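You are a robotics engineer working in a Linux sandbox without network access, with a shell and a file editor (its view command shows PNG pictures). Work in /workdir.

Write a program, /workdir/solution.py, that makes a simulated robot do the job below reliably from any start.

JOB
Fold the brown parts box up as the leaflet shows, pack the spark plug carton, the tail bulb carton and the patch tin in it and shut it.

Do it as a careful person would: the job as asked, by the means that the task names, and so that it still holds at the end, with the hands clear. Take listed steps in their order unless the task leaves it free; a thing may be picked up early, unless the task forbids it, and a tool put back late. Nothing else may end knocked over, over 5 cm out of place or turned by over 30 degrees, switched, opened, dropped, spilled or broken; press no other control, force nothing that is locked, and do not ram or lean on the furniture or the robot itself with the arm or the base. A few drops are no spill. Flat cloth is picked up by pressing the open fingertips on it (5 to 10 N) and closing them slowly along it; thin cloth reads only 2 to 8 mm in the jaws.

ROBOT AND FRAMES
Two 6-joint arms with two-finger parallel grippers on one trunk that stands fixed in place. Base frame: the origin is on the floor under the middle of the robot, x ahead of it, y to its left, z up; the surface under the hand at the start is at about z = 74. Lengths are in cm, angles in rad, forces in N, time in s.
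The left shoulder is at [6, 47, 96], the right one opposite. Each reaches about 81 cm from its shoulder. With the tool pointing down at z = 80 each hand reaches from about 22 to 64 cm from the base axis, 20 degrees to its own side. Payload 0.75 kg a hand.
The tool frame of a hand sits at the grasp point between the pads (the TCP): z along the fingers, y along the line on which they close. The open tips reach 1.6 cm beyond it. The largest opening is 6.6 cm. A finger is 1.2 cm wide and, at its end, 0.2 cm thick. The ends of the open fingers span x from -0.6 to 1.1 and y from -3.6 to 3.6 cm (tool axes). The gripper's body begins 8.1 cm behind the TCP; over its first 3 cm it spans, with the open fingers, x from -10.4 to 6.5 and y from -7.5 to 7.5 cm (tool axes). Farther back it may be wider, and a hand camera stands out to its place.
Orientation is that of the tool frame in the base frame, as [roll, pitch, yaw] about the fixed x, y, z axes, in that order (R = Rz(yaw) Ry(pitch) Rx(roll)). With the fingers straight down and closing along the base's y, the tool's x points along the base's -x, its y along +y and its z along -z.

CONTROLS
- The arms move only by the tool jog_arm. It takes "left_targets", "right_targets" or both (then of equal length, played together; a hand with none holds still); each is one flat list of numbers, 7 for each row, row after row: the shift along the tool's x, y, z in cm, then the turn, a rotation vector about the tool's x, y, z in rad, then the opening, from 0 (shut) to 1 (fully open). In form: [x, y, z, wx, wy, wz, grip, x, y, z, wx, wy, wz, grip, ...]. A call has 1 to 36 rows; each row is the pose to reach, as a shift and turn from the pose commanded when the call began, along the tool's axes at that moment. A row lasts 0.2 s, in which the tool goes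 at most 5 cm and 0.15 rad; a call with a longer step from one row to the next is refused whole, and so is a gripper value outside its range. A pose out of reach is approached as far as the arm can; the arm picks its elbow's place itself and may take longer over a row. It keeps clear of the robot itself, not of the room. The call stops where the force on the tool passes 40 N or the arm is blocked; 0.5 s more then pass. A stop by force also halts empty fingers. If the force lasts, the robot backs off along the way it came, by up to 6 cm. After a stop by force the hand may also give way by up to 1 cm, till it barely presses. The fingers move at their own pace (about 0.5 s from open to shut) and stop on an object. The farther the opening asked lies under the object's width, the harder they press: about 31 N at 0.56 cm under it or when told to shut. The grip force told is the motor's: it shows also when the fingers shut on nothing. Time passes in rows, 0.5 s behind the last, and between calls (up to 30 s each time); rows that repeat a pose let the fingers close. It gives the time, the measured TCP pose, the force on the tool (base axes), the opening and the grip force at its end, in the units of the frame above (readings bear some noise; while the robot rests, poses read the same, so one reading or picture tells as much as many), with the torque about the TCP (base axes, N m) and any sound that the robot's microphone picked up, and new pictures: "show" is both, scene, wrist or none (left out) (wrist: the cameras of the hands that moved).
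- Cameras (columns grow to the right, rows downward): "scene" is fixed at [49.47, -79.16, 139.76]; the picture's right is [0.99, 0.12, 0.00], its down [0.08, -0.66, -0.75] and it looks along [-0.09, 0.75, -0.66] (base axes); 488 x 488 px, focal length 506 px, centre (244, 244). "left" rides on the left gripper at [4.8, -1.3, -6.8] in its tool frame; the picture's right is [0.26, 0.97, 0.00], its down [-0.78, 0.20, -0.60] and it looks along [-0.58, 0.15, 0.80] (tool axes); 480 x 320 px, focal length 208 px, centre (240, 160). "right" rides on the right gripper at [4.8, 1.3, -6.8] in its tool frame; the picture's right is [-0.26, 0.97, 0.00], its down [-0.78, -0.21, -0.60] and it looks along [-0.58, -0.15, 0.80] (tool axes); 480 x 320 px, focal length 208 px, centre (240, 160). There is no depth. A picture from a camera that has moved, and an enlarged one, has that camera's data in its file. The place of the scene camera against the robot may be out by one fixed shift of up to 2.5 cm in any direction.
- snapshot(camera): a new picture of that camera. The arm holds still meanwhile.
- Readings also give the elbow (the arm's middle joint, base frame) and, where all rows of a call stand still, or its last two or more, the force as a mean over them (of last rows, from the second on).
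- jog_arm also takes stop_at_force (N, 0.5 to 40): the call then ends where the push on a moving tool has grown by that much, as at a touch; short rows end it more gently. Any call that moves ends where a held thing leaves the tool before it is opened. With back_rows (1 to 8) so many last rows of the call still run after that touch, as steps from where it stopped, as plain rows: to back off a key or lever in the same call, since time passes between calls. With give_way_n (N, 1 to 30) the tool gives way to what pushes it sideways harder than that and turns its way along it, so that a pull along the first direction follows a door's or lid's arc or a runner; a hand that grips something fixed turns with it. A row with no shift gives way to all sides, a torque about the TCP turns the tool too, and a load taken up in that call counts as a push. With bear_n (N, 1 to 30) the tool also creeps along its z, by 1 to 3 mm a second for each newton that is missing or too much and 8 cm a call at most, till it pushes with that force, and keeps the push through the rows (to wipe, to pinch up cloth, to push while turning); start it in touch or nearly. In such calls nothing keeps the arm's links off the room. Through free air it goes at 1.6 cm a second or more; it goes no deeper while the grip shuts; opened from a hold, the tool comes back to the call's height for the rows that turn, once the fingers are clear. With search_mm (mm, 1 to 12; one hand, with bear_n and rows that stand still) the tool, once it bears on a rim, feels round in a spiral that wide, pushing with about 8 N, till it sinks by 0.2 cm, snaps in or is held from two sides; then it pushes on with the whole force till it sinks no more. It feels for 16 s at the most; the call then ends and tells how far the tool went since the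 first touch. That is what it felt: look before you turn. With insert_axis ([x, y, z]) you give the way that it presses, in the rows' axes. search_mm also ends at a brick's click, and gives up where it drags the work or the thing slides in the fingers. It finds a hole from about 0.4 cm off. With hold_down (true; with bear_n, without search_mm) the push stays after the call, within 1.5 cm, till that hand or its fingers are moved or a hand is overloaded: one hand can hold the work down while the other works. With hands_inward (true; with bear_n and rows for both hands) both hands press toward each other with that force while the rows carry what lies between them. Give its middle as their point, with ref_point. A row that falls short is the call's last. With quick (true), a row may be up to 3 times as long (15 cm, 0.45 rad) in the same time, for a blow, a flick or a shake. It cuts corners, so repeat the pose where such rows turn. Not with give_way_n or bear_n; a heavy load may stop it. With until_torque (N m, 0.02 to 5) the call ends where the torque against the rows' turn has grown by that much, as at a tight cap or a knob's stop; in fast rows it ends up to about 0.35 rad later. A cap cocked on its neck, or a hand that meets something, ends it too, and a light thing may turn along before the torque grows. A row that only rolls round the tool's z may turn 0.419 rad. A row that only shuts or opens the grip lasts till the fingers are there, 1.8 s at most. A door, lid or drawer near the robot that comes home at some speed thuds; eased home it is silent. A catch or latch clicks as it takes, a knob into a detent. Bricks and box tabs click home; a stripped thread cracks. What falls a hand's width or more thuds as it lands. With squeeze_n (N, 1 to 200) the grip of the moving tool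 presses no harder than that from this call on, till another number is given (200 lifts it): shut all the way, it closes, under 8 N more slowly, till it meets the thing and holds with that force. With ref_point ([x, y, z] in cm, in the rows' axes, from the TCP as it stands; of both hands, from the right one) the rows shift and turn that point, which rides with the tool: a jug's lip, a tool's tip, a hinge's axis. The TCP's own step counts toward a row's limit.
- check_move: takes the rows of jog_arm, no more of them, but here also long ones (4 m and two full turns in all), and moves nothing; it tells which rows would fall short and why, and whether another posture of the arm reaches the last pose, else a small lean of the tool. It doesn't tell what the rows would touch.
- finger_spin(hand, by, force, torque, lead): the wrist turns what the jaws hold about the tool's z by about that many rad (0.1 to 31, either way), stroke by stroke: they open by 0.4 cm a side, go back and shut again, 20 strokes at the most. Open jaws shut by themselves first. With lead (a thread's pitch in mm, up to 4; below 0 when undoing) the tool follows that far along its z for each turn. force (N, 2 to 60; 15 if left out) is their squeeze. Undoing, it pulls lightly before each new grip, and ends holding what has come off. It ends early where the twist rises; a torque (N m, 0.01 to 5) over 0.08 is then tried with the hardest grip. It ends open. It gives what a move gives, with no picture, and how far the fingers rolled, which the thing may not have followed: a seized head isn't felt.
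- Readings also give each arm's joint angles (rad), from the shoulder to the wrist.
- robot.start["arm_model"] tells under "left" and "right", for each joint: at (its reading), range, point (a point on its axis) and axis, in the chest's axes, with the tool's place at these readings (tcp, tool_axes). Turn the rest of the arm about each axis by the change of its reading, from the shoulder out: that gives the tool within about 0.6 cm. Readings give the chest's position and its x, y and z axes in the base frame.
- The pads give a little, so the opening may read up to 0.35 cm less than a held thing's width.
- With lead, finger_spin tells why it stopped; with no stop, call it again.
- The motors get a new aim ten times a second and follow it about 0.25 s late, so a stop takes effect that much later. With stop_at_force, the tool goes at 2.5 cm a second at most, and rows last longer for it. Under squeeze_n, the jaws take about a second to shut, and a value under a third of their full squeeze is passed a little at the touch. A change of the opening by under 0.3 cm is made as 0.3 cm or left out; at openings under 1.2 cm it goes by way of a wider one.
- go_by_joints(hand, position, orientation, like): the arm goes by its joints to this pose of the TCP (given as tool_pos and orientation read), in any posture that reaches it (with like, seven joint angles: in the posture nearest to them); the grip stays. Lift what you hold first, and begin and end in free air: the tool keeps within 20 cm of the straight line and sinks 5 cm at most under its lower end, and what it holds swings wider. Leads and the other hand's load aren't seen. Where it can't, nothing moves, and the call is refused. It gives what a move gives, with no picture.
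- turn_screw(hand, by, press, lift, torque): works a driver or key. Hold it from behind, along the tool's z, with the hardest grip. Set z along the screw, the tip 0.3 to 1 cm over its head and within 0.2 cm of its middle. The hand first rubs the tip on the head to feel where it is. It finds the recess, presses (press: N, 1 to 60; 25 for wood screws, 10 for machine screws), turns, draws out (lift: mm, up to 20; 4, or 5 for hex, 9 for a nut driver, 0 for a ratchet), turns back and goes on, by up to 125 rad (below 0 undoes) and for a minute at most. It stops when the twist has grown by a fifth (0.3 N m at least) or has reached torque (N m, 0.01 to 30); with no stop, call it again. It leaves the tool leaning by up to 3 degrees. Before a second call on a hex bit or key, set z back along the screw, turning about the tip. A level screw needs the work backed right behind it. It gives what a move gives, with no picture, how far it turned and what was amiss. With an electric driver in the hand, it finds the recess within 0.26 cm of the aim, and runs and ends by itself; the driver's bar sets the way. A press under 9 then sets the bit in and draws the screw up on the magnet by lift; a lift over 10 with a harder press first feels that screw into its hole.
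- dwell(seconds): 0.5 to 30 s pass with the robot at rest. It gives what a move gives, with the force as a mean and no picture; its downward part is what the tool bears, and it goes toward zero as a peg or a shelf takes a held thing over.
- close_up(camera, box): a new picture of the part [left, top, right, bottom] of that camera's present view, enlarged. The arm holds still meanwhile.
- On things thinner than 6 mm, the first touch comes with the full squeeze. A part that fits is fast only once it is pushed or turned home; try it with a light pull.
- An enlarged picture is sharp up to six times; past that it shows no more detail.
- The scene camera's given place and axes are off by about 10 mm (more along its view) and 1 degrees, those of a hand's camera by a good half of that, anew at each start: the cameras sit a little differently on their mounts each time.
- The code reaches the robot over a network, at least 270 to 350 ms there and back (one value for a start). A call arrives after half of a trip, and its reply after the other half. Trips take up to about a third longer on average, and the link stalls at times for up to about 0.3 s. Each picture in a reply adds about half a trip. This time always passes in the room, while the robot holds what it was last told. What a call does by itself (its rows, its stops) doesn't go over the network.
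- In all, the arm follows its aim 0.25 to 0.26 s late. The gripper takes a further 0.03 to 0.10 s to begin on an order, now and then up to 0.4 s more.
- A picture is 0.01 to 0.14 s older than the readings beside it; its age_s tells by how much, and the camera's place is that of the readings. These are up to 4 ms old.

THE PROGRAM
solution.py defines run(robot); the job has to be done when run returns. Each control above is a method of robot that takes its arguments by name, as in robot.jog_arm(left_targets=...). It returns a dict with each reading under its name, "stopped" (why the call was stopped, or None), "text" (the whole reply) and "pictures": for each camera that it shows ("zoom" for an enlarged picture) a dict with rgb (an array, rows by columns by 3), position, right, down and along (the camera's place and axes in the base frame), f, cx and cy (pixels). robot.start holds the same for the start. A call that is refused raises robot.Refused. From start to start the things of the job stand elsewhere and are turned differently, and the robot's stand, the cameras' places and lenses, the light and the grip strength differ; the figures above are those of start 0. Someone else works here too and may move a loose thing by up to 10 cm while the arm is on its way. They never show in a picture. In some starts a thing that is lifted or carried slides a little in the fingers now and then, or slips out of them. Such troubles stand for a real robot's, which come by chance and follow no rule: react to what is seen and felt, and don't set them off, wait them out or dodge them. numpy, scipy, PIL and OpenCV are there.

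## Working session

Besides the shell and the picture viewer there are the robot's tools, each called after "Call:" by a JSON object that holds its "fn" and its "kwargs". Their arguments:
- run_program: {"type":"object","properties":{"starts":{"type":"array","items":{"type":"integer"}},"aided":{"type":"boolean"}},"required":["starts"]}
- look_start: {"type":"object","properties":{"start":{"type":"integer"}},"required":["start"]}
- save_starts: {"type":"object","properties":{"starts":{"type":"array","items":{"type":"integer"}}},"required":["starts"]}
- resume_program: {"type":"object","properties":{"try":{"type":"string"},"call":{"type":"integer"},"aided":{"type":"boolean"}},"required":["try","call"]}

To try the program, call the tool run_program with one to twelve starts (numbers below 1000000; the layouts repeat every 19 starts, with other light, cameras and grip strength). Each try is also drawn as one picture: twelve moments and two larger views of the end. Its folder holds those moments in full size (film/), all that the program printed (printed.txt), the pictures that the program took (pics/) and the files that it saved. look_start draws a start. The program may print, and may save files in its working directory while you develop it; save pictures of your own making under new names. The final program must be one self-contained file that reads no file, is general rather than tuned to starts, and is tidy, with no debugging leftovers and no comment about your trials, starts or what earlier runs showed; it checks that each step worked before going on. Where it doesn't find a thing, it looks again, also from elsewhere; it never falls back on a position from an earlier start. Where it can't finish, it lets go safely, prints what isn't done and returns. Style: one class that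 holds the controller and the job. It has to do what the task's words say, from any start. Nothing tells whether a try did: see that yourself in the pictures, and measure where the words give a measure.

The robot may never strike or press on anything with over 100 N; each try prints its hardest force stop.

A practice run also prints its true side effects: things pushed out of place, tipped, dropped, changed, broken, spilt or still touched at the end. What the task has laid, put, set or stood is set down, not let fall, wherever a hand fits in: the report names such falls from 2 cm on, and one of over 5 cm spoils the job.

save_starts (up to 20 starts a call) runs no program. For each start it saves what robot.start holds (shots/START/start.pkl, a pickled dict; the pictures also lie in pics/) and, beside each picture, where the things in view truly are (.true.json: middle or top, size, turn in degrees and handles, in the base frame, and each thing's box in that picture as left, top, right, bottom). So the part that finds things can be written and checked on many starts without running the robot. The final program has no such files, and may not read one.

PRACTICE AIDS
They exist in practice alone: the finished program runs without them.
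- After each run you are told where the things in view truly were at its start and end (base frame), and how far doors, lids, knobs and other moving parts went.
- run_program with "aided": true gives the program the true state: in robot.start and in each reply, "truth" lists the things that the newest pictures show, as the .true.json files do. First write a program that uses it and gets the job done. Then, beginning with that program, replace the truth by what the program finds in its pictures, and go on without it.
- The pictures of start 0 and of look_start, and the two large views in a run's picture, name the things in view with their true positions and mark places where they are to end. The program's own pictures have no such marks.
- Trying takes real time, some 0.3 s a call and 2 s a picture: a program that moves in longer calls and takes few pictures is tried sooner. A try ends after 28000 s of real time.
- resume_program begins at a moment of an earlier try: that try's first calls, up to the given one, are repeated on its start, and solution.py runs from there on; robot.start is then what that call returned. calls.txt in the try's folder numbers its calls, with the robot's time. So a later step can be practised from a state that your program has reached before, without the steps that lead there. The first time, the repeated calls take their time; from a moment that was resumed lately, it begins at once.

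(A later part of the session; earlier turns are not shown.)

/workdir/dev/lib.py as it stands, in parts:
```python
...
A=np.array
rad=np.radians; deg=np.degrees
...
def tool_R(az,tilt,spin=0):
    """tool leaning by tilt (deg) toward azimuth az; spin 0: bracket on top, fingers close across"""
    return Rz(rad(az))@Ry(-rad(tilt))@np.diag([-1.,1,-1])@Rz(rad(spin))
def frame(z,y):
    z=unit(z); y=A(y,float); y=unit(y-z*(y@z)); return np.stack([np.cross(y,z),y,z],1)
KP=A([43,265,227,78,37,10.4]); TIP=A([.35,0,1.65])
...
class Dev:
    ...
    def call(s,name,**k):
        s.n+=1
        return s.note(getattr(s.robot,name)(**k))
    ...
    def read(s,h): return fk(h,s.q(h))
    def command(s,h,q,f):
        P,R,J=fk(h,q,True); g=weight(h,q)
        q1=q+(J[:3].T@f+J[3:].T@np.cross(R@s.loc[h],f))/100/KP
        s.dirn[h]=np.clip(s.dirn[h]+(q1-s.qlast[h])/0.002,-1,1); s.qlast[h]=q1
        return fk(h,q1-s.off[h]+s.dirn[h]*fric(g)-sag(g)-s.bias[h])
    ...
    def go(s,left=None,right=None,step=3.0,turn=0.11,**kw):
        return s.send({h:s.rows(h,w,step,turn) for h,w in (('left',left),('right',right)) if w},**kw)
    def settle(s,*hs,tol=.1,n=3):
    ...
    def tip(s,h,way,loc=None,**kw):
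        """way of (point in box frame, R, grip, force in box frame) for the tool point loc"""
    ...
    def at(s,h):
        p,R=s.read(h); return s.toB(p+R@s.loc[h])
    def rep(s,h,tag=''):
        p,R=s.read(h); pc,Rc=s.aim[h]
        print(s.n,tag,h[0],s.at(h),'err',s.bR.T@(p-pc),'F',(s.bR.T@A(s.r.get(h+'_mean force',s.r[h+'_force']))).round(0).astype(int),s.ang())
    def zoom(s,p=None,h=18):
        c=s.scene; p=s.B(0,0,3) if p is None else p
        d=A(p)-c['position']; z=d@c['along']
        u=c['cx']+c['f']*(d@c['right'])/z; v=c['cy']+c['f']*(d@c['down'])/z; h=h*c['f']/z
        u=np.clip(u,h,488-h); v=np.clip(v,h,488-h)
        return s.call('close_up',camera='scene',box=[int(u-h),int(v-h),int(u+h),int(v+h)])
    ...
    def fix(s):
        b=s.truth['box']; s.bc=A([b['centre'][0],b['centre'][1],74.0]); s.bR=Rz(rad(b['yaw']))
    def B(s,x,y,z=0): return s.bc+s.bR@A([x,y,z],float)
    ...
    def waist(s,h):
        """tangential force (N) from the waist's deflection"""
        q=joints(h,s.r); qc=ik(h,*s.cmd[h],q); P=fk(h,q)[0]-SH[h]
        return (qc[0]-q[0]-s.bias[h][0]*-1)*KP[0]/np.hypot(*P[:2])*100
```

View /workdir/pics/a.png

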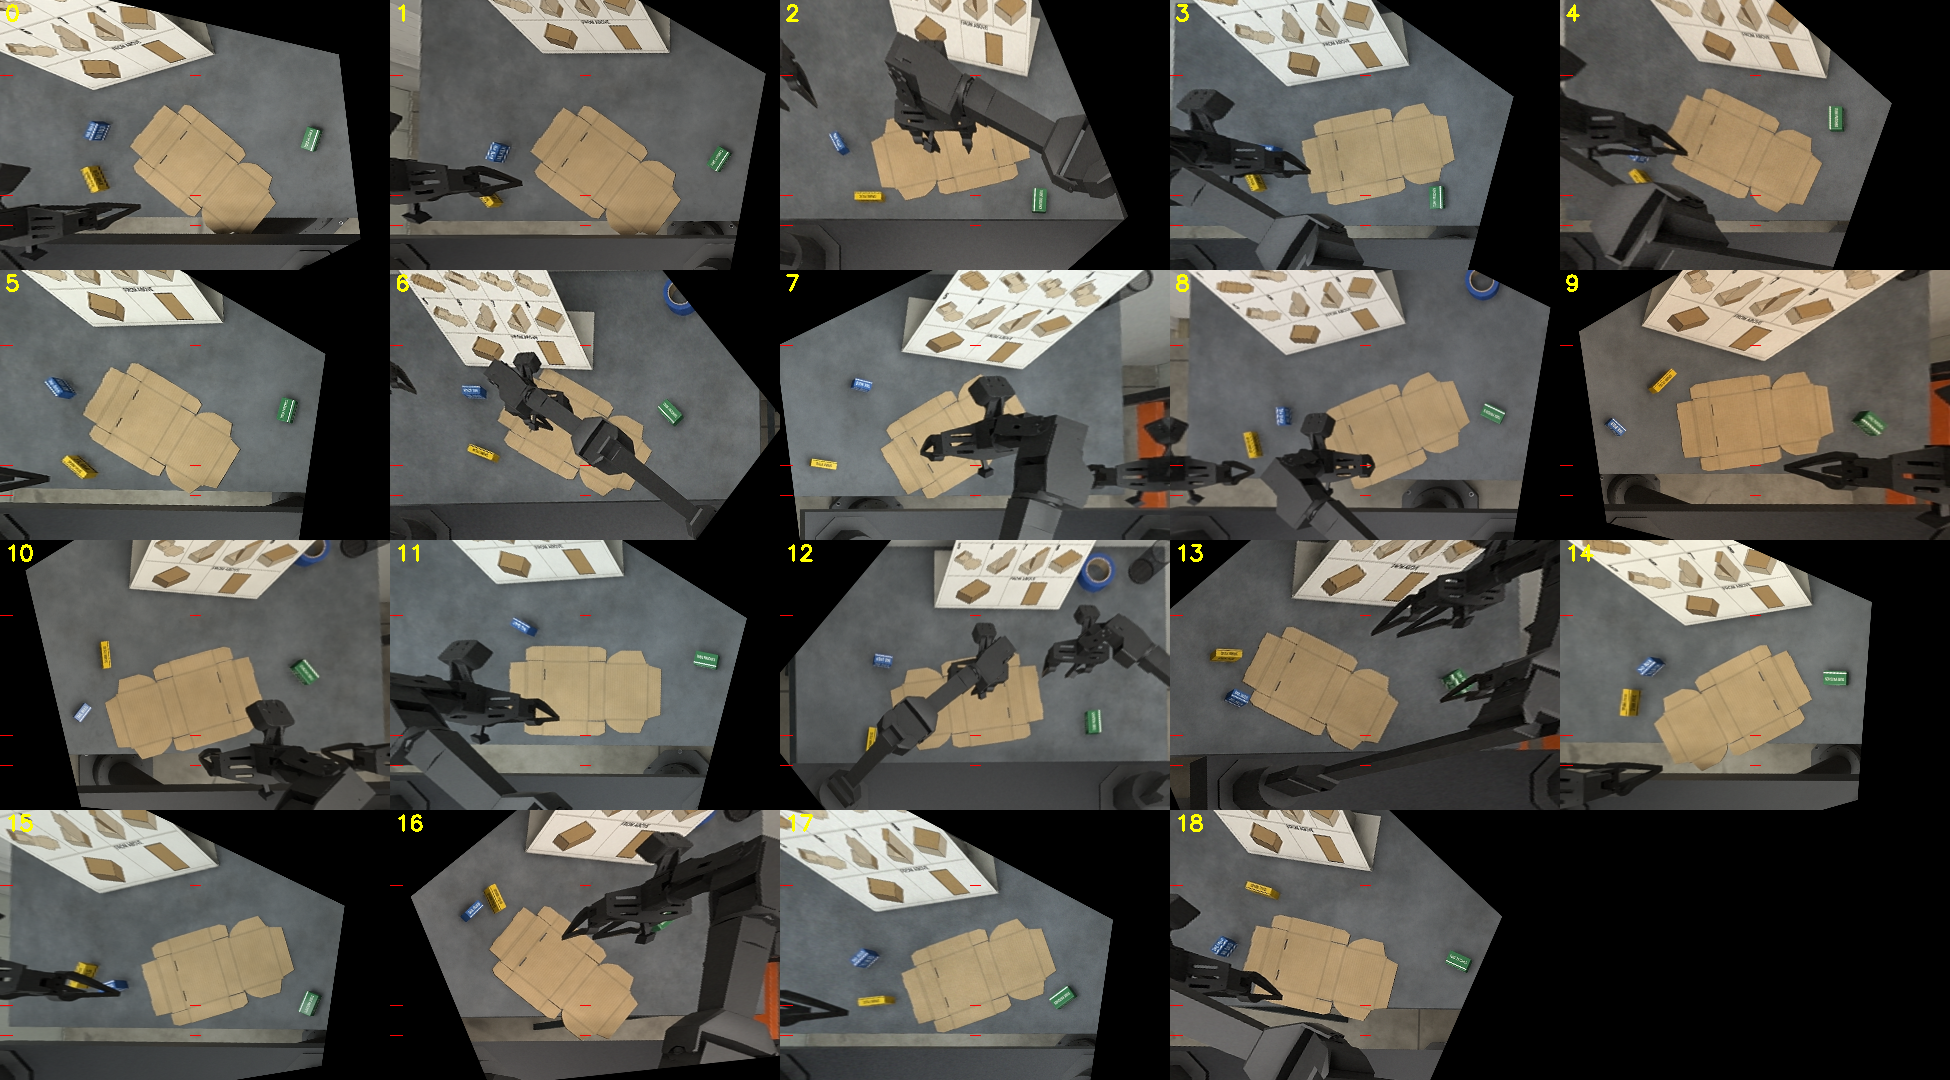

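```bash
cd /workdir; cat > dev/e3.py <<'E'
def run(robot):
    d=Dev(robot); N=None
    RL=tool_R(-80,45)
    RR=frame([np.sin(rad(12)),0.15,-np.cos(rad(12))],[-1,0,0]); loc=(.35,3.3,1.65)
    d.go(left=d.tip('left',[((0,5,1.5),RL,0)],dry=True),right=[(A([30,-20,97.]),RR)])
    d.settle('left')
    d.tip('left',[((0,5,.5),),((0,5,.4),N,N,(0,0,-6)),((5.5,5,.4),N,N,(2,0,-6)),((5.5,5,.4),N,N,(0,0,-4))],step=1); d.rep('left')
    d.tip('left',[((5.5,5,2),N,N,(0,0,0))]); d.fix(); print(d.bc)
    d.go(left=d.tip('left',[((0,-2,1.5),)],dry=True),right=d.tip('right',[((15.8,1,14),RR,1),((15.6,1,1.5),)],loc,dry=True))
    d.settle('left','right')
    d.tip('left',[((0,-2,.5),),((0,-2,.4),N,N,(0,0,-15))],step=1); d.rep('left')
    d.tip('right',[((15.3,1,-.8),),((14.6,1,-.8),)],step=1); d.rep('right')
    def arc(a,F):
        c,s=np.cos(rad(a)),np.sin(rad(a)); r=5.07
        d.tip('right',[((9.65+r*c+.15*s,1,r*s-.9),N,N,(-F,0,0))],step=.5,rest=2); d.rep('right',f"{a} {d.waist('right'):.1f}")
    arc(0,5)
    for a in(5,10,15,20,25,30): arc(a,5)
    for F in(4,3,2,1,0): arc(30,F)
    d.zoom(d.B(10,1,1),h=14)
    for a in (30,45,60,75,90,105,120,135):
        c,s=np.cos(rad(a)),np.sin(rad(a)); r=4.1
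        w=((9.65+r*c+.15*s,1,r*s),N,N,(-2,0,0))
        d.tip('right',[w],step=.5,rest=2); d.rep('right',f"{a} {d.waist('right'):.1f}")
        if a in(60,90,120,135):
            d.tip('right',[((14.5,1,1.5),N,N,(0,0,0))],step=1); d.rep('right','released')
            d.call('dwell',seconds=5); d.rep('right')
            d.tip('right',[w],step=1)
    d.tip('right',[((15,1,3),N,N,(0,0,0))],step=1); d.rep('right','released')
    d.call('dwell',seconds=30); d.rep('right'); d.zoom(d.B(10,1,1),h=14)
E
cat dev/lib.py dev/e3.py > solution.py
```

```text
(no output)
```

Call:
{"fn": "run_program", "kwargs": {"starts": [11], "aided": true}}

```text
start 11: the program ran to its end; ended at 135 s after 47 calls; force stops 0; side effects: kit box is still touched; picture: runs/019_start11/film.png
truly, at the start (base frame, cm): brown parts box middle [44.5, 6.3, 74.1], turned 180.0 degrees; spark plug carton middle [37.9, 43.3, 75.2], turned -113.0 degrees; brown parts box inside top [44.5, 6.1, 74.3], turned 180.0 degrees; tail bulb carton middle [64.9, 19.1, 75.3], turned 61.0 degrees; patch tin middle [54.6, -40.4, 75.0], turned -101.0 degrees; brown parts box right lid wing middle [33.2, -13.9, 74.1], turned to 0.0 degrees (shut 90.0, open 0.0); brown parts box right back ear middle [32.2, -3.8, 74.1], turned to 0.0 degrees (shut 90.0, open 0.0); brown parts box lid middle [44.3, -13.6, 74.1], turned to 0.0 degrees (shut 90.0, open 0.0); brown parts box right front ear middle [32.3, 16.6, 74.1], turned to -0.0 degrees (shut 90.0, open 0.0); brown parts box back wall middle [44.4, -3.9, 74.1], turned to -0.0 degrees (shut 90.0, open 0.0); brown parts box inner wall middle [44.6, 22.3, 74.1], turned to -0.0 degrees (shut 90.0, open 0.0); brown parts box lid flap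 middle [44.3, -22.9, 74.1], turned to 0.0 degrees (shut 90.0, open 0.0); brown parts box wall top middle [44.6, 19.4, 74.1], turned to -0.0 degrees (shut 90.0, open 0.0); brown parts box front wall middle [44.5, 16.5, 74.1], turned to -0.0 degrees (shut 90.0, open 0.0); brown parts box right side middle [32.3, 6.4, 74.1], turned to 0.0 degrees (shut 90.0, open 0.0); brown parts box left lid wing middle [55.5, -14.0, 74.1], turned to 0.0 degrees (shut 90.0, open 0.0)
truly, at the end (base frame, cm): brown parts box middle [40.1, 6.3, 74.1], turned 180.0 degrees; spark plug carton middle [37.9, 43.3, 75.2], turned -113.0 degrees; brown parts box inside top [40.1, 6.1, 74.3], turned 180.0 degrees; tail bulb carton middle [64.9, 19.1, 75.3], turned 61.0 degrees; patch tin middle [54.6, -40.4, 75.0], turned -101.0 degrees; brown parts box right side middle [27.9, 6.3, 74.2], turned to 0.0 degrees (shut 90.0, open 0.0); brown parts box front wall middle [40.1, 16.5, 74.2], turned to 0.0 degrees (shut 90.0, open 0.0); brown parts box wall top middle [40.1, 19.4, 74.2], turned to -0.0 degrees (shut 90.0, open 0.0); brown parts box right back ear middle [27.9, -3.9, 74.2], turned to 0.0 degrees (shut 90.0, open 0.0); brown parts box back wall middle [40.1, -3.9, 74.1], turned to 0.0 degrees (shut 90.0, open 0.0); brown parts box left side middle [52.3, 6.3, 74.2], turned to 0.0 degrees (shut 90.0, open 0.0); brown parts box inner wall middle [40.1, 22.3, 74.2], turned to -0.0 degrees (shut 90.0, open 0.0); brown parts box right front ear middle [27.9, 16.6, 74.2], turned to 0.0 degrees (shut 90.0, open 0.0); brown parts box left front ear middle [52.3, 16.5, 74.2], turned to -0.0 degrees (shut 90.0, open 0.0); brown parts box left back ear middle [52.3, -3.9, 74.2], turned to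 0.0 degrees (shut 90.0, open 0.0); brown parts box right lid wing middle [28.9, -13.9, 74.2], turned to 0.0 degrees (shut 90.0, open 0.0)
truly, parts that move: brown parts box right lid wing turns from 90 (shut) to 0 (open) degrees: 0 at the start, 0 to 0 on the way, 0 at the end; brown parts box right back ear turns from 90 (shut) to 0 (open) degrees: 0 at the start, 0 to 0 on the way, 0 at the end; brown parts box lid turns from 90 (shut) to 0 (open) degrees: 0 at the start, 0 to 0 on the way, -0 at the end; brown parts box right front ear turns from 90 (shut) to 0 (open) degrees: -0 at the start, -0 to -0 on the way, 0 at the end; brown parts box back wall turns from 90 (shut) to 0 (open) degrees: -0 at the start, -0 to -0 on the way, 0 at the end; brown parts box inner wall turns from 90 (shut) to 0 (open) degrees: -0 at the start, -0 to -0 on the way, -0 at the end; brown parts box lid flap turns from 90 (shut) to 0 (open) degrees: 0 at the start, 0 to 0 on the way, 0 at the end; brown parts box wall top turns from 90 (shut) to 0 (open) degrees: -0 at the start, -0 to -0 on the way, -0 at the end
[-1 -2 -2]  box(-0.1,0.1,0.1) y180 t0
16 20 -1.4 r [11.95  1.89  2.68] err [-2.48  1.04  1.89] F [-1 -1 -2]  box(-0.1,0.1,0.1) y180 t0
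17 25 -1.4 r [11.84  1.87  3.11] err [-2.43  1.05  1.91] F [ 0 -1 -2]  box(-0.1,0.1,0.1) y180 t0
18 30 -1.5 r [11.65  1.93  3.24] err [-2.42  1.1   1.64] F [ 0 -1 -2]  box(-0.1,0.1,0.1) y180 t0
19 30 -1.0 r [12.16  1.61  3.51] err [-1.93  0.77  1.91] F [-1 -2 -2]  box(-0.1,0.1,0.1) y180 t0
20 30 -1.4 r [13.01  1.32  3.51] err [-1.07  0.43  1.91] F [-1 -3 -1]  box(-0.1,0.1,0.1) y180 t0
21 30 -1.2 r [13.56  1.15  3.5 ] err [-0.53  0.23  1.9 ] F [-1 -3 -2]  box(-0.1,0.1,0.1) y180 t0
22 30 -1.2 r [14.18  0.99  3.51] err [0.09 0.04 1.9 ] F [-1 -2 -1]  box(-0.1,0.1,0.1) y180 t0
23 30 -1.3 r [14.95  0.81  3.5 ] err [ 0.85 -0.18  1.88] F [ 0 -1  0]  box(-0.1,0.1,0.1) y180 t0
25 30 -1.3 r [12.78  1.35  3.94] err [-0.48  0.43  1.91] F [1 3 0]  box(-0.1,0.1,0.1) y180 t0
26 45 -1.5 r [12.3   1.41  4.52] err [-0.33  0.47  1.65] F [ 0 -1 -2]  box(-0.1,0.1,0.1) y180 t0
27 60 -1.5 r [11.52  1.38  5.22] err [-0.29  0.44  1.69] F [ 0  0 -2]  box(-0.1,0.1,0.1) y180 t0
28 released r [15.49  0.9   3.1 ] err [ 0.99 -0.1   1.61] F [-1 -2  0]  box(-0.1,0.1,0.1) y180 t0
29  r [15.5   0.93  3.07] err [ 1.01 -0.06  1.58] F [-1 -2  0]  box(-0.1,0.1,0.1) y180 t0
31 75 -1.3 r [10.4   1.34  5.8 ] err [-0.43  0.44  1.87] F [2 3 0]  box(-0.1,0.1,0.1) y180 t0
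32 90 -1.3 r [9.36 1.33 6.03] err [-0.42  0.42  1.95] F [2 4 0]  box(-0.1,0.1,0.1) y180 t0
33 released r [15.43  0.87  3.16] err [ 0.95 -0.13  1.68] F [-1 -4 -2]  box(-0.1,0.2,0.1) y180 t0
34  r [15.43  0.84  3.27] err [ 0.94 -0.16  1.8 ] F [-1 -3 -1]  box(-0.1,0.2,0.1) y180 t0
36 105 -1.2 r [8.21 1.49 5.97] err [-0.5   0.57  2.04] F [2 3 0]  box(-0.2,0.2,0.1) y180 t0
37 120 -1.3 r [7.33 1.4  5.51] err [-0.37  0.48  1.99] F [2 4 0]  box(-0.2,0.2,0.1) y180 t0
38 released r [15.49  0.92  3.1 ] err [ 1.   -0.08  1.61] F [-1 -5 -1]  box(-0.2,0.2,0.1) y180 t0
39  r [15.45  0.9   3.21] err [ 0.97 -0.09  1.74] F [-1 -4 -1]  box(-0.2,0.2,0.1) y180 t0
41 135 -1.1 r [6.41 1.48 4.88] err [-0.43  0.54  2.  ] F [2 4 1]  box(-0.2,0.2,0.1) y180 t0
42 released r [15.48  1.    3.12] err [ 1.   -0.    1.64] F [-1 -5 -2]  box(-0.2,0.2,0.1) y180 t0
43  r [15.48  1.    3.29] err [ 1.   -0.    1.81] F [-1 -4 -1]  box(-0.2,0.2,0.1) y180 t0
45 released r [15.84  0.95  4.62] err [ 0.85 -0.06  1.62] F [-1 -5 -1]  box(-0.2,0.2,0.1) y180 t0
46  r [15.78  0.83  5.2 ] err [ 0.8  -0.15  2.23] F [-1 -3 -1]  box(-0.2,0.2,0.1) y180 t0
```

```bash
cd /workdir; head -24 runs/019_start11/printed.txt
```

```text
4  l [5.13 4.62 0.81] err [-0.35 -0.37  0.41] F [-1  1  2]  box(4.6,-0.2,0.1) y180 t0
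[39.9  6.5 74. ]
10  l [-0.02 -1.91  0.72] err [-0.    0.09  0.32] F [ 6 -6 34]  box(-0.1,0.1,0.1) y180 t0
NOTE right hand out of reach, approached as far as the arm can: row 2 (row 2: the arm would meet the robot's body; short by 1.1 cm and 0.0 rad)
11  r [15.3   0.89  1.04] err [ 0.71 -0.11  1.85] F [1 3 1]  box(-0.1,0.1,0.1) y180 t0
12 0 -1.4 r [12.15  1.88  1.03] err [-2.53  1.04  1.98] F [1 2 0]  box(-0.1,0.1,0.1) y180 t0
13 5 -1.4 r [12.11  1.87  1.45] err [-2.55  1.03  1.96] F [-1 -1 -2]  box(-0.1,0.1,0.1) y180 t0
14 10 -1.5 r [12.1   1.94  1.77] err [-2.52  1.08  1.85] F [ 0 -1 -2]  box(-0.1,0.1,0.1) y180 t0
15 15 -1.5 r [12.12  1.72  2.38] err [-2.42  0.89  2.02] F [-1 -2 -2]  box(-0.1,0.1,0.1) y180 t0
16 20 -1.4 r [11.95  1.89  2.68] err [-2.48  1.04  1.89] F [-1 -1 -2]  box(-0.1,0.1,0.1) y180 t0
17 25 -1.4 r [11.84  1.87  3.11] err [-2.43  1.05  1.91] F [ 0 -1 -2]  box(-0.1,0.1,0.1) y180 t0
18 30 -1.5 r [11.65  1.93  3.24] err [-2.42  1.1   1.64] F [ 0 -1 -2]  box(-0.1,0.1,0.1) y180 t0
19 30 -1.0 r [12.16  1.61  3.51] err [-1.93  0.77  1.91] F [-1 -2 -2]  box(-0.1,0.1,0.1) y180 t0
20 30 -1.4 r [13.01  1.32  3.51] err [-1.07  0.43  1.91] F [-1 -3 -1]  box(-0.1,0.1,0.1) y180 t0
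21 30 -1.2 r [13.56  1.15  3.5 ] err [-0.53  0.23  1.9 ] F [-1 -3 -2]  box(-0.1,0.1,0.1) y180 t0
22 30 -1.2 r [14.18  0.99  3.51] err [0.09 0.04 1.9 ] F [-1 -2 -1]  box(-0.1,0.1,0.1) y180 t0
23 30 -1.3 r [14.95  0.81  3.5 ] err [ 0.85 -0.18  1.88] F [ 0 -1  0]  box(-0.1,0.1,0.1) y180 t0
25 30 -1.3 r [12.78  1.35  3.94] err [-0.48  0.43  1.91] F [1 3 0]  box(-0.1,0.1,0.1) y180 t0
26 45 -1.5 r [12.3   1.41  4.52] err [-0.33  0.47  1.65] F [ 0 -1 -2]  box(-0.1,0.1,0.1) y180 t0
27 60 -1.5 r [11.52  1.38  5.22] err [-0.29  0.44  1.69] F [ 0  0 -2]  box(-0.1,0.1,0.1) y180 t0
28 released r [15.49  0.9   3.1 ] err [ 0.99 -0.1   1.61] F [-1 -2  0]  box(-0.1,0.1,0.1) y180 t0
29  r [15.5   0.93  3.07] err [ 1.01 -0.06  1.58] F [-1 -2  0]  box(-0.1,0.1,0.1) y180 t0
31 75 -1.3 r [10.4   1.34  5.8 ] err [-0.43  0.44  1.87] F [2 3 0]  box(-0.1,0.1,0.1) y180 t0
32 90 -1.3 r [9.36 1.33 6.03] err [-0.42  0.42  1.95] F [2 4 0]  box(-0.1,0.1,0.1) y180 t0
```

```bash
cd /workdir; sed -i 's/RR=frame(\[np.sin(rad(12)),0.15,-np.cos(rad(12))\]/RR=frame([np.sin(rad(1)),0.15,-np.cos(rad(1))]/; s/((15.8,1,14),RR,1),((15.6,1,1.5),)/((14.5,1,14),RR,1),((15.2,1,1.5),)/; s/((15.3,1,-.8),),((14.6,1,-.8),)/((15.2,1,-.6),)/; s/((5.5,5,.4),N,N,(2,0,-6)),((5.5,5,.4),N,N,(0,0,-4))/((5,5,.4),N,N,(2,0,-6)),((5,5,.4),N,N,(0,0,-4))/; s/(5.5,5,2)/(5,5,2)/' dev/e3.py
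sed -i 's/loc=(.35,3.3,1.65)/loc=(.35,3.3,1.65); RR=rotv([0,-rad(6),0])@RR/' dev/e3.py
cat dev/lib.py dev/e3.py > solution.py
```

```text
(no output)
```

Call:
{"fn": "run_program", "kwargs": {"starts": [11], "aided": true}}

```text
start 11: the program ran to its end; ended at 137 s after 48 calls; force stops 0; side effects: kit box is still touched; picture: runs/020_start11/film.png
truly, at the start (base frame, cm): brown parts box middle [44.5, 6.3, 74.1], turned 180.0 degrees; spark plug carton middle [37.9, 43.3, 75.2], turned -113.0 degrees; brown parts box inside top [44.5, 6.1, 74.3], turned 180.0 degrees; tail bulb carton middle [64.9, 19.1, 75.3], turned 61.0 degrees; patch tin middle [54.6, -40.4, 75.0], turned -101.0 degrees; brown parts box right lid wing middle [33.2, -13.9, 74.1], turned to 0.0 degrees (shut 90.0, open 0.0); brown parts box right back ear middle [32.2, -3.8, 74.1], turned to 0.0 degrees (shut 90.0, open 0.0); brown parts box lid middle [44.3, -13.6, 74.1], turned to 0.0 degrees (shut 90.0, open 0.0); brown parts box right front ear middle [32.3, 16.6, 74.1], turned to -0.0 degrees (shut 90.0, open 0.0); brown parts box back wall middle [44.4, -3.9, 74.1], turned to -0.0 degrees (shut 90.0, open 0.0); brown parts box inner wall middle [44.6, 22.3, 74.1], turned to -0.0 degrees (shut 90.0, open 0.0); brown parts box lid flap middle [44.3, -22.9, 74.1], turned to 0.0 degrees (shut 90.0, open 0.0); brown parts box wall top middle [44.6, 19.4, 74.1], turned to -0.0 degrees (shut 90.0, open 0.0); brown parts box front wall middle [44.5, 16.5, 74.1], turned to -0.0 degrees (shut 90.0, open 0.0); brown parts box right side middle [32.3, 6.4, 74.1], turned to 0.0 degrees (shut 90.0, open 0.0); brown parts box left lid wing middle [55.5,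 -14.0, 74.1], turned to 0.0 degrees (shut 90.0, open 0.0)
truly, at the end (base frame, cm): brown parts box middle [42.7, 6.4, 74.1], turned 180.0 degrees; spark plug carton middle [37.9, 43.3, 75.2], turned -113.0 degrees; brown parts box inside top [42.7, 6.2, 74.3], turned 180.0 degrees; tail bulb carton middle [64.9, 19.1, 75.3], turned 61.0 degrees; patch tin middle [54.6, -40.4, 75.0], turned -101.0 degrees; brown parts box right side middle [30.5, 6.4, 74.1], turned to 0.0 degrees (shut 90.0, open 0.0); brown parts box front wall middle [42.7, 16.6, 74.2], turned to 0.0 degrees (shut 90.0, open 0.0); brown parts box wall top middle [42.7, 19.5, 74.2], turned to -0.0 degrees (shut 90.0, open 0.0); brown parts box right back ear middle [30.5, -3.8, 74.2], turned to 0.0 degrees (shut 90.0, open 0.0); brown parts box right front ear middle [30.5, 16.7, 74.2], turned to 0.0 degrees (shut 90.0, open 0.0); brown parts box back wall middle [42.7, -3.8, 74.1], turned to 0.0 degrees (shut 90.0, open 0.0); brown parts box left side middle [54.9, 6.4, 74.2], turned to 0.0 degrees (shut 90.0, open 0.0); brown parts box inner wall middle [42.7, 22.4, 74.2], turned to -0.0 degrees (shut 90.0, open 0.0); brown parts box left front ear middle [54.9, 16.7, 74.2], turned to 0.0 degrees (shut 90.0, open 0.0); brown parts box left back ear middle [54.9, -3.8, 74.2], turned to 0.0 degrees (shut 90.0, open 0.0); brown parts box right lid wing middle [31.5, -13.8, 74.2], turned to 0.0 degrees (shut 90.0, open 0.0)
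truly, parts that move: brown parts box right lid wing turns from 90 (shut) to 0 (open) degrees: 0 at the start, 0 to 0 on the way, 0 at the end; brown parts box right back ear turns from 90 (shut) to 0 (open) degrees: 0 at the start, 0 to 0 on the way, 0 at the end; brown parts box lid turns from 90 (shut) to 0 (open) degrees: 0 at the start, 0 to 0 on the way, -0 at the end; brown parts box right front ear turns from 90 (shut) to 0 (open) degrees: -0 at the start, -0 to -0 on the way, 0 at the end; brown parts box back wall turns from 90 (shut) to 0 (open) degrees: -0 at the start, -0 to -0 on the way, 0 at the end; brown parts box inner wall turns from 90 (shut) to 0 (open) degrees: -0 at the start, -0 to -0 on the way, -0 at the end; brown parts box lid flap turns from 90 (shut) to 0 (open) degrees: 0 at the start, 0 to 0 on the way, 0 at the end; brown parts box wall top turns from 90 (shut) to 0 (open) degrees: -0 at the start, -0 to -0 on the way, -0 at the end
box(-0.1,0.1,0.1) y180 t0
17 20 -4.5 r [14.35  0.77  0.36] err [-0.11 -0.21 -0.47] F [ 5 -3 -3] Rs=5 box(-0.1,0.1,0.1) y180 t0
18 25 -4.5 r [14.26  0.78  0.65] err [-0.05 -0.2  -0.59] F [ 6 -3 -3] Rs=7 box(-0.2,0.1,0.1) y180 t0
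19 30 -4.6 r [14.23  0.84  0.84] err [ 0.11 -0.14 -0.81] F [ 7 -2 -4] Rs=10 box(-0.2,0.1,0.1) y180 t0
20 30 -3.6 r [14.21  0.79  1.  ] err [ 0.08 -0.18 -0.65] F [ 4 -3 -4] Rs=12 box(-0.2,0.1,0.1) y180 t0
21 30 0.1 r [12.03  1.78  1.26] err [-2.08  0.89 -0.36] F [ 0 -4 -2]  box(-0.2,0.1,0.1) y180 t0
22 30 -0.1 r [12.81  1.44  1.37] err [-1.29  0.5  -0.25] F [ 0 -1 -1]  box(-0.2,0.1,0.1) y180 t0
23 30 0.1 r [13.36  1.16  1.43] err [-0.76  0.21 -0.2 ] F [-1 -1 -1]  box(-0.2,0.1,0.1) y180 t0
24 30 0.0 r [14.22  0.97  1.42] err [ 0.09 -0.05 -0.23] F [ 0  0 -1]  box(-0.2,0.1,0.1) y180 t0
26 30 -0.0 r [11.87  1.48  1.93] err [-1.4   0.53 -0.11] F [1 3 0]  box(-0.2,0.1,0.1) y180 t0
27 45 -0.3 r [11.3   1.32  2.88] err [-1.34  0.39  0.  ] F [-1 -1 -1]  box(-0.2,0.1,0.1) y180 t0
28 60 -0.1 r [10.36  1.5   3.41] err [-1.46  0.56 -0.12] F [2 4 1]  box(-0.2,0.1,0.1) y180 t0
29 released r [14.37  0.96  1.27] err [-0.13 -0.06 -0.22] F [-1 -4 -1]  box(-0.2,0.1,0.1) y180 t0
30  r [14.38  0.99  1.33] err [-0.12 -0.03 -0.16] F [-2 -4 -1]  box(-0.2,0.1,0.1) y180 t0
32 75 -0.2 r [9.46 1.38 3.88] err [-1.38  0.44 -0.06] F [2 4 0]  box(-0.2,0.2,0.1) y180 t0
33 90 -0.1 r [8.43 1.45 4.1 ] err [-1.36  0.51  0.01] F [2 4 1]  box(-0.2,0.2,0.1) y180 t0
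34 released r [14.49  0.93  1.2 ] err [-0.   -0.08 -0.29] F [-2 -3 -2]  box(-0.2,0.2,0.1) y180 t0
35  r [14.48  0.91  1.31] err [-0.01 -0.1  -0.18] F [-1 -2 -1]  box(-0.2,0.2,0.1) y180 t0
37 105 -0.3 r [7.32 1.42 3.99] err [-1.39  0.49  0.07] F [2 5 0]  box(-0.2,0.2,0.1) y180 t0
38 120 -0.2 r [6.3  1.46 3.64] err [-1.41  0.54  0.12] F [3 4 0]  box(-0.2,0.2,0.1) y180 t0
39 released r [14.47  0.97  1.14] err [-0.02 -0.05 -0.34] F [-2 -4 -2]  box(-0.2,0.2,0.1) y180 t0
40  r [14.49  1.    1.23] err [-0.   -0.01 -0.26] F [-2 -4 -1]  box(-0.2,0.2,0.1) y180 t0
42 135 -0.9 r [5.93 0.99 3.41] err [-0.9   0.01  0.55] F [4 5 3]  box(-0.2,0.2,0.1) y180 t0
43 released r [14.59  1.09  1.18] err [ 0.1   0.07 -0.31] F [-2 -5 -1]  box(-0.2,0.2,0.1) y180 t0
44  r [14.65  1.    1.33] err [ 0.15 -0.02 -0.16] F [-2 -4 -1]  box(-0.2,0.2,0.1) y180 t0
46 released r [14.98  0.92  2.61] err [-0.01 -0.1  -0.38] F [-2 -6 -2]  box(-0.3,0.2,0.1) y180 t0
47  r [14.91  0.83  3.18] err [-0.08 -0.17  0.2 ] F [-1 -3 -1]  box(-0.3,0.2,0.1) y180 t0
```

```bash
cd /workdir; head -14 runs/020_start11/printed.txt
```

```text
5  l [4.71 4.97 0.78] err [-0.27 -0.03  0.37] F [0 1 1]  box(2.1,-0.3,0.1) y180 t0
[42.4  6.6 74. ]
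11  l [-0.07 -1.89  0.79] err [-0.05  0.12  0.39] F [ 6 -5 31]  box(-0.1,0.1,0.1) y180 t0
12  r [15.26  0.96 -0.03] err [ 0.07 -0.12  0.57] F [ 6 13 12]  box(-0.1,0.1,0.1) y180 t0
13 0 -4.5 r [14.7   0.72 -0.1 ] err [-0.01 -0.32  0.81] F [12 11 14]  box(-0.1,0.1,0.1) y180 t0
14 5 -4.2 r [14.37  0.7   0.09] err [-0.34 -0.26  0.55] F [ 9  3 -1] Rs=1 box(-0.1,0.1,0.1) y180 t0
15 10 -4.2 r [14.34  0.72  0.09] err [-0.33 -0.25  0.12] F [ 7 -2 -2] Rs=1 box(-0.1,0.1,0.1) y180 t0
16 15 -4.3 r [14.35  0.77  0.08] err [-0.23 -0.21 -0.32] F [ 6 -3 -3] Rs=2 box(-0.1,0.1,0.1) y180 t0
17 20 -4.5 r [14.35  0.77  0.36] err [-0.11 -0.21 -0.47] F [ 5 -3 -3] Rs=5 box(-0.1,0.1,0.1) y180 t0
18 25 -4.5 r [14.26  0.78  0.65] err [-0.05 -0.2  -0.59] F [ 6 -3 -3] Rs=7 box(-0.2,0.1,0.1) y180 t0
19 30 -4.6 r [14.23  0.84  0.84] err [ 0.11 -0.14 -0.81] F [ 7 -2 -4] Rs=10 box(-0.2,0.1,0.1) y180 t0
20 30 -3.6 r [14.21  0.79  1.  ] err [ 0.08 -0.18 -0.65] F [ 4 -3 -4] Rs=12 box(-0.2,0.1,0.1) y180 t0
21 30 0.1 r [12.03  1.78  1.26] err [-2.08  0.89 -0.36] F [ 0 -4 -2]  box(-0.2,0.1,0.1) y180 t0
22 30 -0.1 r [12.81  1.44  1.37] err [-1.29  0.5  -0.25] F [ 0 -1 -1]  box(-0.2,0.1,0.1) y180 t0
```

```bash
cd /workdir; cat > dev/e3.py <<'E'
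def run(robot):
    d=Dev(robot); N=None
    RL=tool_R(-80,45)
    RR=frame([np.sin(rad(7)),0.15,-np.cos(rad(7))],[-1,0,0]); loc=(.35,3.3,1.65)
    d.go(left=d.tip('left',[((0,1,1.5),RL,0)],dry=True),right=d.tip('right',[((15.8,1,14),RR,1),((15.4,1,1.5),)],loc,dry=True))
    d.settle('left','right')
    d.tip('left',[((0,1,.5),),((0,1,.4),N,N,(0,0,-15)),((0,1,.4),N,N,(2,0,-15))],step=1); d.rep('left')
    d.tip('right',[((15.2,1,-.2),)],step=1); d.rep('right')
    def arc(a,F,dz=0,rep=True):
        c,s=np.cos(rad(a)),np.sin(rad(a)); r=4.85
        return ((9.65+r*c+.15*s,1,r*s+dz),N,N,(-F,0,0))
    def go(w,tag):
        d.tip('right',w,step=.5,rest=2); d.rep('right',f"{tag} {d.waist('right'):.1f}")
    go([arc(0,7,-.2)],0)
    go([arc(a,7,.5) for a in range(0,21,4)],20)
    go([arc(a,7,.5) for a in range(24,41,4)],40)
    go([arc(a,5,.2) for a in range(44,61,4)],60)
    d.zoom(d.B(10,1,1),h=14)
    if d.seen['right side']['now']<10: return
    for a in (60,75,90,105,120,135):
        c,s=np.cos(rad(a)),np.sin(rad(a)); r=4.1
        w=((9.65+r*c+.15*s,1,r*s),N,N,(-2,0,0))
        d.tip('right',[w],step=.5,rest=2); d.rep('right',f"{a} {d.waist('right'):.1f}")
        if a in(60,90,120,135):
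            d.tip('right',[((14.5,1,1.5),N,N,(0,0,0))],step=1); d.rep('right','released')
            d.call('dwell',seconds=5); d.rep('right')
            d.tip('right',[w],step=1)
    d.tip('right',[((15,1,3),N,N,(0,0,0))],step=1); d.rep('right','released')
    d.call('dwell',seconds=30); d.rep('right'); d.zoom(d.B(10,1,1),h=14)
E
cat dev/lib.py dev/e3.py > solution.py
```

```text
(no output)
```

Call:
{"fn": "run_program", "kwargs": {"starts": [11], "aided": true}}

```text
start 11: the program ran to its end; ended at 24 s after 11 calls; force stops 0; side effects: kit box is still touched; picture: runs/021_start11/film.png
truly, at the start (base frame, cm): brown parts box middle [44.5, 6.3, 74.1], turned 180.0 degrees; spark plug carton middle [37.9, 43.3, 75.2], turned -113.0 degrees; brown parts box inside top [44.5, 6.1, 74.3], turned 180.0 degrees; tail bulb carton middle [64.9, 19.1, 75.3], turned 61.0 degrees; patch tin middle [54.6, -40.4, 75.0], turned -101.0 degrees; brown parts box right lid wing middle [33.2, -13.9, 74.1], turned to 0.0 degrees (shut 90.0, open 0.0); brown parts box right back ear middle [32.2, -3.8, 74.1], turned to 0.0 degrees (shut 90.0, open 0.0); brown parts box lid middle [44.3, -13.6, 74.1], turned to 0.0 degrees (shut 90.0, open 0.0); brown parts box right front ear middle [32.3, 16.6, 74.1], turned to -0.0 degrees (shut 90.0, open 0.0); brown parts box back wall middle [44.4, -3.9, 74.1], turned to -0.0 degrees (shut 90.0, open 0.0); brown parts box inner wall middle [44.6, 22.3, 74.1], turned to -0.0 degrees (shut 90.0, open 0.0); brown parts box lid flap middle [44.3, -22.9, 74.1], turned to 0.0 degrees (shut 90.0, open 0.0); brown parts box wall top middle [44.6, 19.4, 74.1], turned to -0.0 degrees (shut 90.0, open 0.0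); brown parts box front wall middle [44.5, 16.5, 74.1], turned to -0.0 degrees (shut 90.0, open 0.0); brown parts box right side middle [32.3, 6.4, 74.1], turned to 0.0 degrees (shut 90.0, open 0.0); brown parts box left lid wing middle [55.5, -14.0, 74.1], turned to 0.0 degrees (shut 90.0, open 0.0)
truly, at the end (base frame, cm): brown parts box middle [44.5, 6.2, 74.1], turned 180.0 degrees; spark plug carton middle [37.9, 43.3, 75.2], turned -113.0 degrees; brown parts box inside top [44.5, 6.1, 74.3], turned 180.0 degrees; tail bulb carton middle [64.9, 19.1, 75.3], turned 61.0 degrees; patch tin middle [54.6, -40.4, 75.0], turned -101.0 degrees; brown parts box right side middle [32.3, 6.3, 74.1], turned to 0.0 degrees (shut 90.0, open 0.0); brown parts box back wall middle [44.5, -4.0, 74.1], turned to 0.0 degrees (shut 90.0, open 0.0); brown parts box front wall middle [44.6, 16.5, 74.2], turned to 0.0 degrees (shut 90.0, open 0.0); brown parts box right back ear middle [32.3, -3.8, 74.2], turned to 0.0 degrees (shut 90.0, open 0.0); brown parts box left side middle [56.7, 6.2, 74.2], turned to 0.0 degrees (shut 90.0, open 0.0); brown parts box wall top middle [44.6, 19.4, 74.2], turned to -0.0 degrees (shut 90.0, open 0.0); brown parts box right front ear middle [32.4, 16.6, 74.2], turned to 0.0 degrees (shut 90.0, open 0.0); brown parts box inner wall middle [44.6, 22.2, 74.2], turned to -0.0 degrees (shut 90.0, open 0.0); brown parts box left back ear middle [56.7, -4.0, 74.2], turned to 0.0 degrees (shut 90.0, open 0.0); brown parts box left front ear middle [56.8, 16.4, 74.2], turned to 0.0 degrees (shut 90.0, open 0.0); brown parts box lid middle [44.4, -13.7, 74.1], turned to -0.0 degrees (shut 90.0, open 0.0)
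truly, parts that move: brown parts box right lid wing turns from 90 (shut) to 0 (open) degrees: 0 at the start, 0 to 0 on the way, 0 at the end; brown parts box right back ear turns from 90 (shut) to 0 (open) degrees: 0 at the start, 0 to 0 on the way, 0 at the end; brown parts box lid turns from 90 (shut) to 0 (open) degrees: 0 at the start, 0 to 0 on the way, -0 at the end; brown parts box right front ear turns from 90 (shut) to 0 (open) degrees: -0 at the start, -0 to -0 on the way, 0 at the end; brown parts box back wall turns from 90 (shut) to 0 (open) degrees: -0 at the start, -0 to -0 on the way, 0 at the end; brown parts box inner wall turns from 90 (shut) to 0 (open) degrees: -0 at the start, -0 to -0 on the way, -0 at the end; brown parts box lid flap turns from 90 (shut) to 0 (open) degrees: 0 at the start, 0 to 0 on the way, 0 at the end; brown parts box wall top turns from 90 (shut) to 0 (open) degrees: -0 at the start, -0 to -0 on the way, -0 at the end
5  l [-0.07  0.9   0.74] err [-0.05 -0.1   0.34] F [-4  1 20]  box(-0.0,0.1,0.1) y180 t0
6  r [15.06  0.85  0.11] err [-0.14 -0.15  0.31] F [2 2 1]  box(-0.0,0.1,0.1) y180 t0
7 0 0.4 r [9.19 2.77 0.67] err [-5.25  2.04  0.95] F [2 4 1]  box(-0.0,0.1,0.1) y180 t0
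8 20 0.3 r [9.07 2.85 2.61] err [-5.13  2.13  0.52] F [ 0 -1 -2]  box(-0.0,0.1,0.1) y180 t0
9 40 0.2 r [8.27 2.83 4.18] err [-5.13  2.12  0.64] F [ 0 -1 -2]  box(-0.0,0.1,0.1) y180 t0
10 60 0.2 r [8.4  2.27 5.08] err [-3.76  1.49  0.75] F [2 4 0]  box(-0.0,0.1,0.1) y180 t0
```

```bash
cd /workdir; python3 - <<'E'
s=open('dev/lib.py').read()
s=s.replace("""        q1=q+(J[:3].T@f+J[3:].T@np.cross(R@s.loc[h],f))/100/KP
""","""        Jt=J[:3]+np.cross(J[3:].T,R@s.loc[h]).T
        dq=Jt.T@(f*[0,0,1])/100/KP; dq[0]=Jt[:,0]@f/100/KP[0]
        q1=q+dq
""")
open('dev/lib.py','w').write(s)
s=open('dev/e3.py').read()
s=s.replace("d.tip('right',[((15.2,1,-.2),)],step=1); d.rep('right')","d.tip('right',[((15.2,1,.2),),((15.2,1,0),N,N,(0,0,-3)),((14.6,1,0),)],step=1); d.rep('right')")
s=s.replace("go([arc(0,7,-.2)],0)","go([((14.6,1,0),N,N,(-7,0,-3))],0); go([arc(0,7,0)],0)")
open('dev/e3.py','w').write(s)
E
cat dev/lib.py dev/e3.py > solution.py
```

```text
(no output)
```

Call:
{"fn": "run_program", "kwargs": {"starts": [11], "aided": true}}

```text
start 11: the program ran to its end; ended at 26 s after 12 calls; force stops 0; side effects: kit box is still touched; picture: runs/022_start11/film.png
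truly, at the start (base frame, cm): brown parts box middle [44.5, 6.3, 74.1], turned 180.0 degrees; spark plug carton middle [37.9, 43.3, 75.2], turned -113.0 degrees; brown parts box inside top [44.5, 6.1, 74.3], turned 180.0 degrees; tail bulb carton middle [64.9, 19.1, 75.3], turned 61.0 degrees; patch tin middle [54.6, -40.4, 75.0], turned -101.0 degrees; brown parts box right lid wing middle [33.2, -13.9, 74.1], turned to 0.0 degrees (shut 90.0, open 0.0); brown parts box right back ear middle [32.2, -3.8, 74.1], turned to 0.0 degrees (shut 90.0, open 0.0); brown parts box lid middle [44.3, -13.6, 74.1], turned to 0.0 degrees (shut 90.0, open 0.0); brown parts box right front ear middle [32.3, 16.6, 74.1], turned to -0.0 degrees (shut 90.0, open 0.0); brown parts box back wall middle [44.4, -3.9, 74.1], turned to -0.0 degrees (shut 90.0, open 0.0); brown parts box inner wall middle [44.6, 22.3, 74.1], turned to -0.0 degrees (shut 90.0, open 0.0); brown parts box lid flap middle [44.3, -22.9, 74.1], turned to 0.0 degrees (shut 90.0, open 0.0); brown parts box wall top middle [44.6, 19.4, 74.1], turned to -0.0 degrees (shut 90.0, open 0.0); brown parts box front wall middle [44.5, 16.5, 74.1], turned to -0.0 degrees (shut 90.0, open 0.0); brown parts box right side middle [32.3, 6.4, 74.1], turned to 0.0 degrees (shut 90.0, open 0.0); brown parts box left lid wing middle [55.5, -14.0, 74.1], turned to 0.0 degrees (shut 90.0, open 0.0)
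truly, at the end (base frame, cm): brown parts box middle [44.6, 6.2, 74.1], turned 180.0 degrees; spark plug carton middle [37.9, 43.3, 75.2], turned -113.0 degrees; brown parts box inside top [44.6, 6.1, 74.3], turned 180.0 degrees; tail bulb carton middle [64.9, 19.1, 75.3], turned 61.0 degrees; patch tin middle [54.6, -40.4, 75.0], turned -101.0 degrees; brown parts box right side middle [32.4, 6.3, 74.2], turned to 1.2 degrees (shut 90.0, open 0.0); brown parts box back wall middle [44.5, -4.0, 74.1], turned to 0.0 degrees (shut 90.0, open 0.0); brown parts box front wall middle [44.6, 16.5, 74.2], turned to 0.0 degrees (shut 90.0, open 0.0); brown parts box right back ear middle [32.3, -3.9, 74.2], turned to 0.0 degrees (shut 90.0, open 0.0); brown parts box left side middle [56.8, 6.2, 74.2], turned to 0.0 degrees (shut 90.0, open 0.0); brown parts box wall top middle [44.6, 19.3, 74.2], turned to -0.0 degrees (shut 90.0, open 0.0); brown parts box right front ear middle [32.4, 16.6, 74.2], turned to 0.0 degrees (shut 90.0, open 0.0); brown parts box inner wall middle [44.7, 22.2, 74.2], turned to -0.0 degrees (shut 90.0, open 0.0); brown parts box left back ear middle [56.7, -4.0, 74.2], turned to 0.0 degrees (shut 90.0, open 0.0); brown parts box left front ear middle [56.8, 16.4, 74.2], turned to 0.0 degrees (shut 90.0, open 0.0); brown parts box right lid wing middle [33.3, -13.9, 74.2], turned to 0.0 degrees (shut 90.0, open 0.0)
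truly, parts that move: brown parts box right lid wing turns from 90 (shut) to 0 (open) degrees: 0 at the start, 0 to 0 on the way, 0 at the end; brown parts box right back ear turns from 90 (shut) to 0 (open) degrees: 0 at the start, 0 to 0 on the way, 0 at the end; brown parts box lid turns from 90 (shut) to 0 (open) degrees: 0 at the start, 0 to 0 on the way, -0 at the end; brown parts box right front ear turns from 90 (shut) to 0 (open) degrees: -0 at the start, -0 to -0 on the way, 0 at the end; brown parts box back wall turns from 90 (shut) to 0 (open) degrees: -0 at the start, -0 to -0 on the way, 0 at the end; brown parts box inner wall turns from 90 (shut) to 0 (open) degrees: -0 at the start, -0 to -0 on the way, -0 at the end; brown parts box lid flap turns from 90 (shut) to 0 (open) degrees: 0 at the start, 0 to 0 on the way, 0 at the end; brown parts box wall top turns from 90 (shut) to 0 (open) degrees: -0 at the start, -0 to -0 on the way, -0 at the end
5  l [-0.04  0.96  0.78] err [-0.01 -0.03  0.38] F [ 2 -5 26]  box(-0.0,0.1,0.1) y180 t0
6  r [14.47  1.1  -0.06] err [-0.14  0.08 -0.08] F [3 2 1]  box(-0.0,0.1,0.1) y180 t0
7 0 -5.6 r [14.47  1.16 -0.04] err [-0.17  0.21 -0.11] F [10  0  1]  box(-0.0,0.1,0.1) y180 t0
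8 0 -5.5 r [14.46  1.23 -0.04] err [-0.09  0.27 -0.12] F [10 -1 -2] Rs=1 box(-0.1,0.1,0.1) y180 t0
9 20 0.3 r [9.64 3.04 2.49] err [-4.62  2.32  0.32] F [-1 -1 -2] Rs=1 box(-0.1,0.1,0.1) y180 t0
10 40 0.3 r [8.85 3.13 4.12] err [-4.6   2.4   0.49] F [-1 -2 -2] Rs=1 box(-0.1,0.1,0.1) y180 t0
11 60 0.2 r [8.85 2.56 4.92] err [-3.35  1.75  0.53] F [2 4 0] Rs=1 box(-0.1,0.1,0.1) y180 t0
```

```bash
cd /workdir; python3 - <<'E'
s=open('dev/e3.py').read()
a=s.index("    go([((14.6,1,0),N,N,(-7"); b=s.index("    d.zoom(d.B(10,1,1),h=14)")
s=s[:a]+"""    go([((14.6,1,0),N,N,(-11,0,-3))],0); go([arc(0,11,0)],0)
    for a in range(4,61,4):
        go([arc(a,11 if a<30 else 11-(a-30)/5,.4)],a)
        if d.at('right')[0]<11.5: break
"""+s[b:]
s=s.replace("(2,0,-15)","(3,0,-15)")
open('dev/e3.py','w').write(s)
E
cat dev/lib.py dev/e3.py > solution.py
```

```text
(no output)
```

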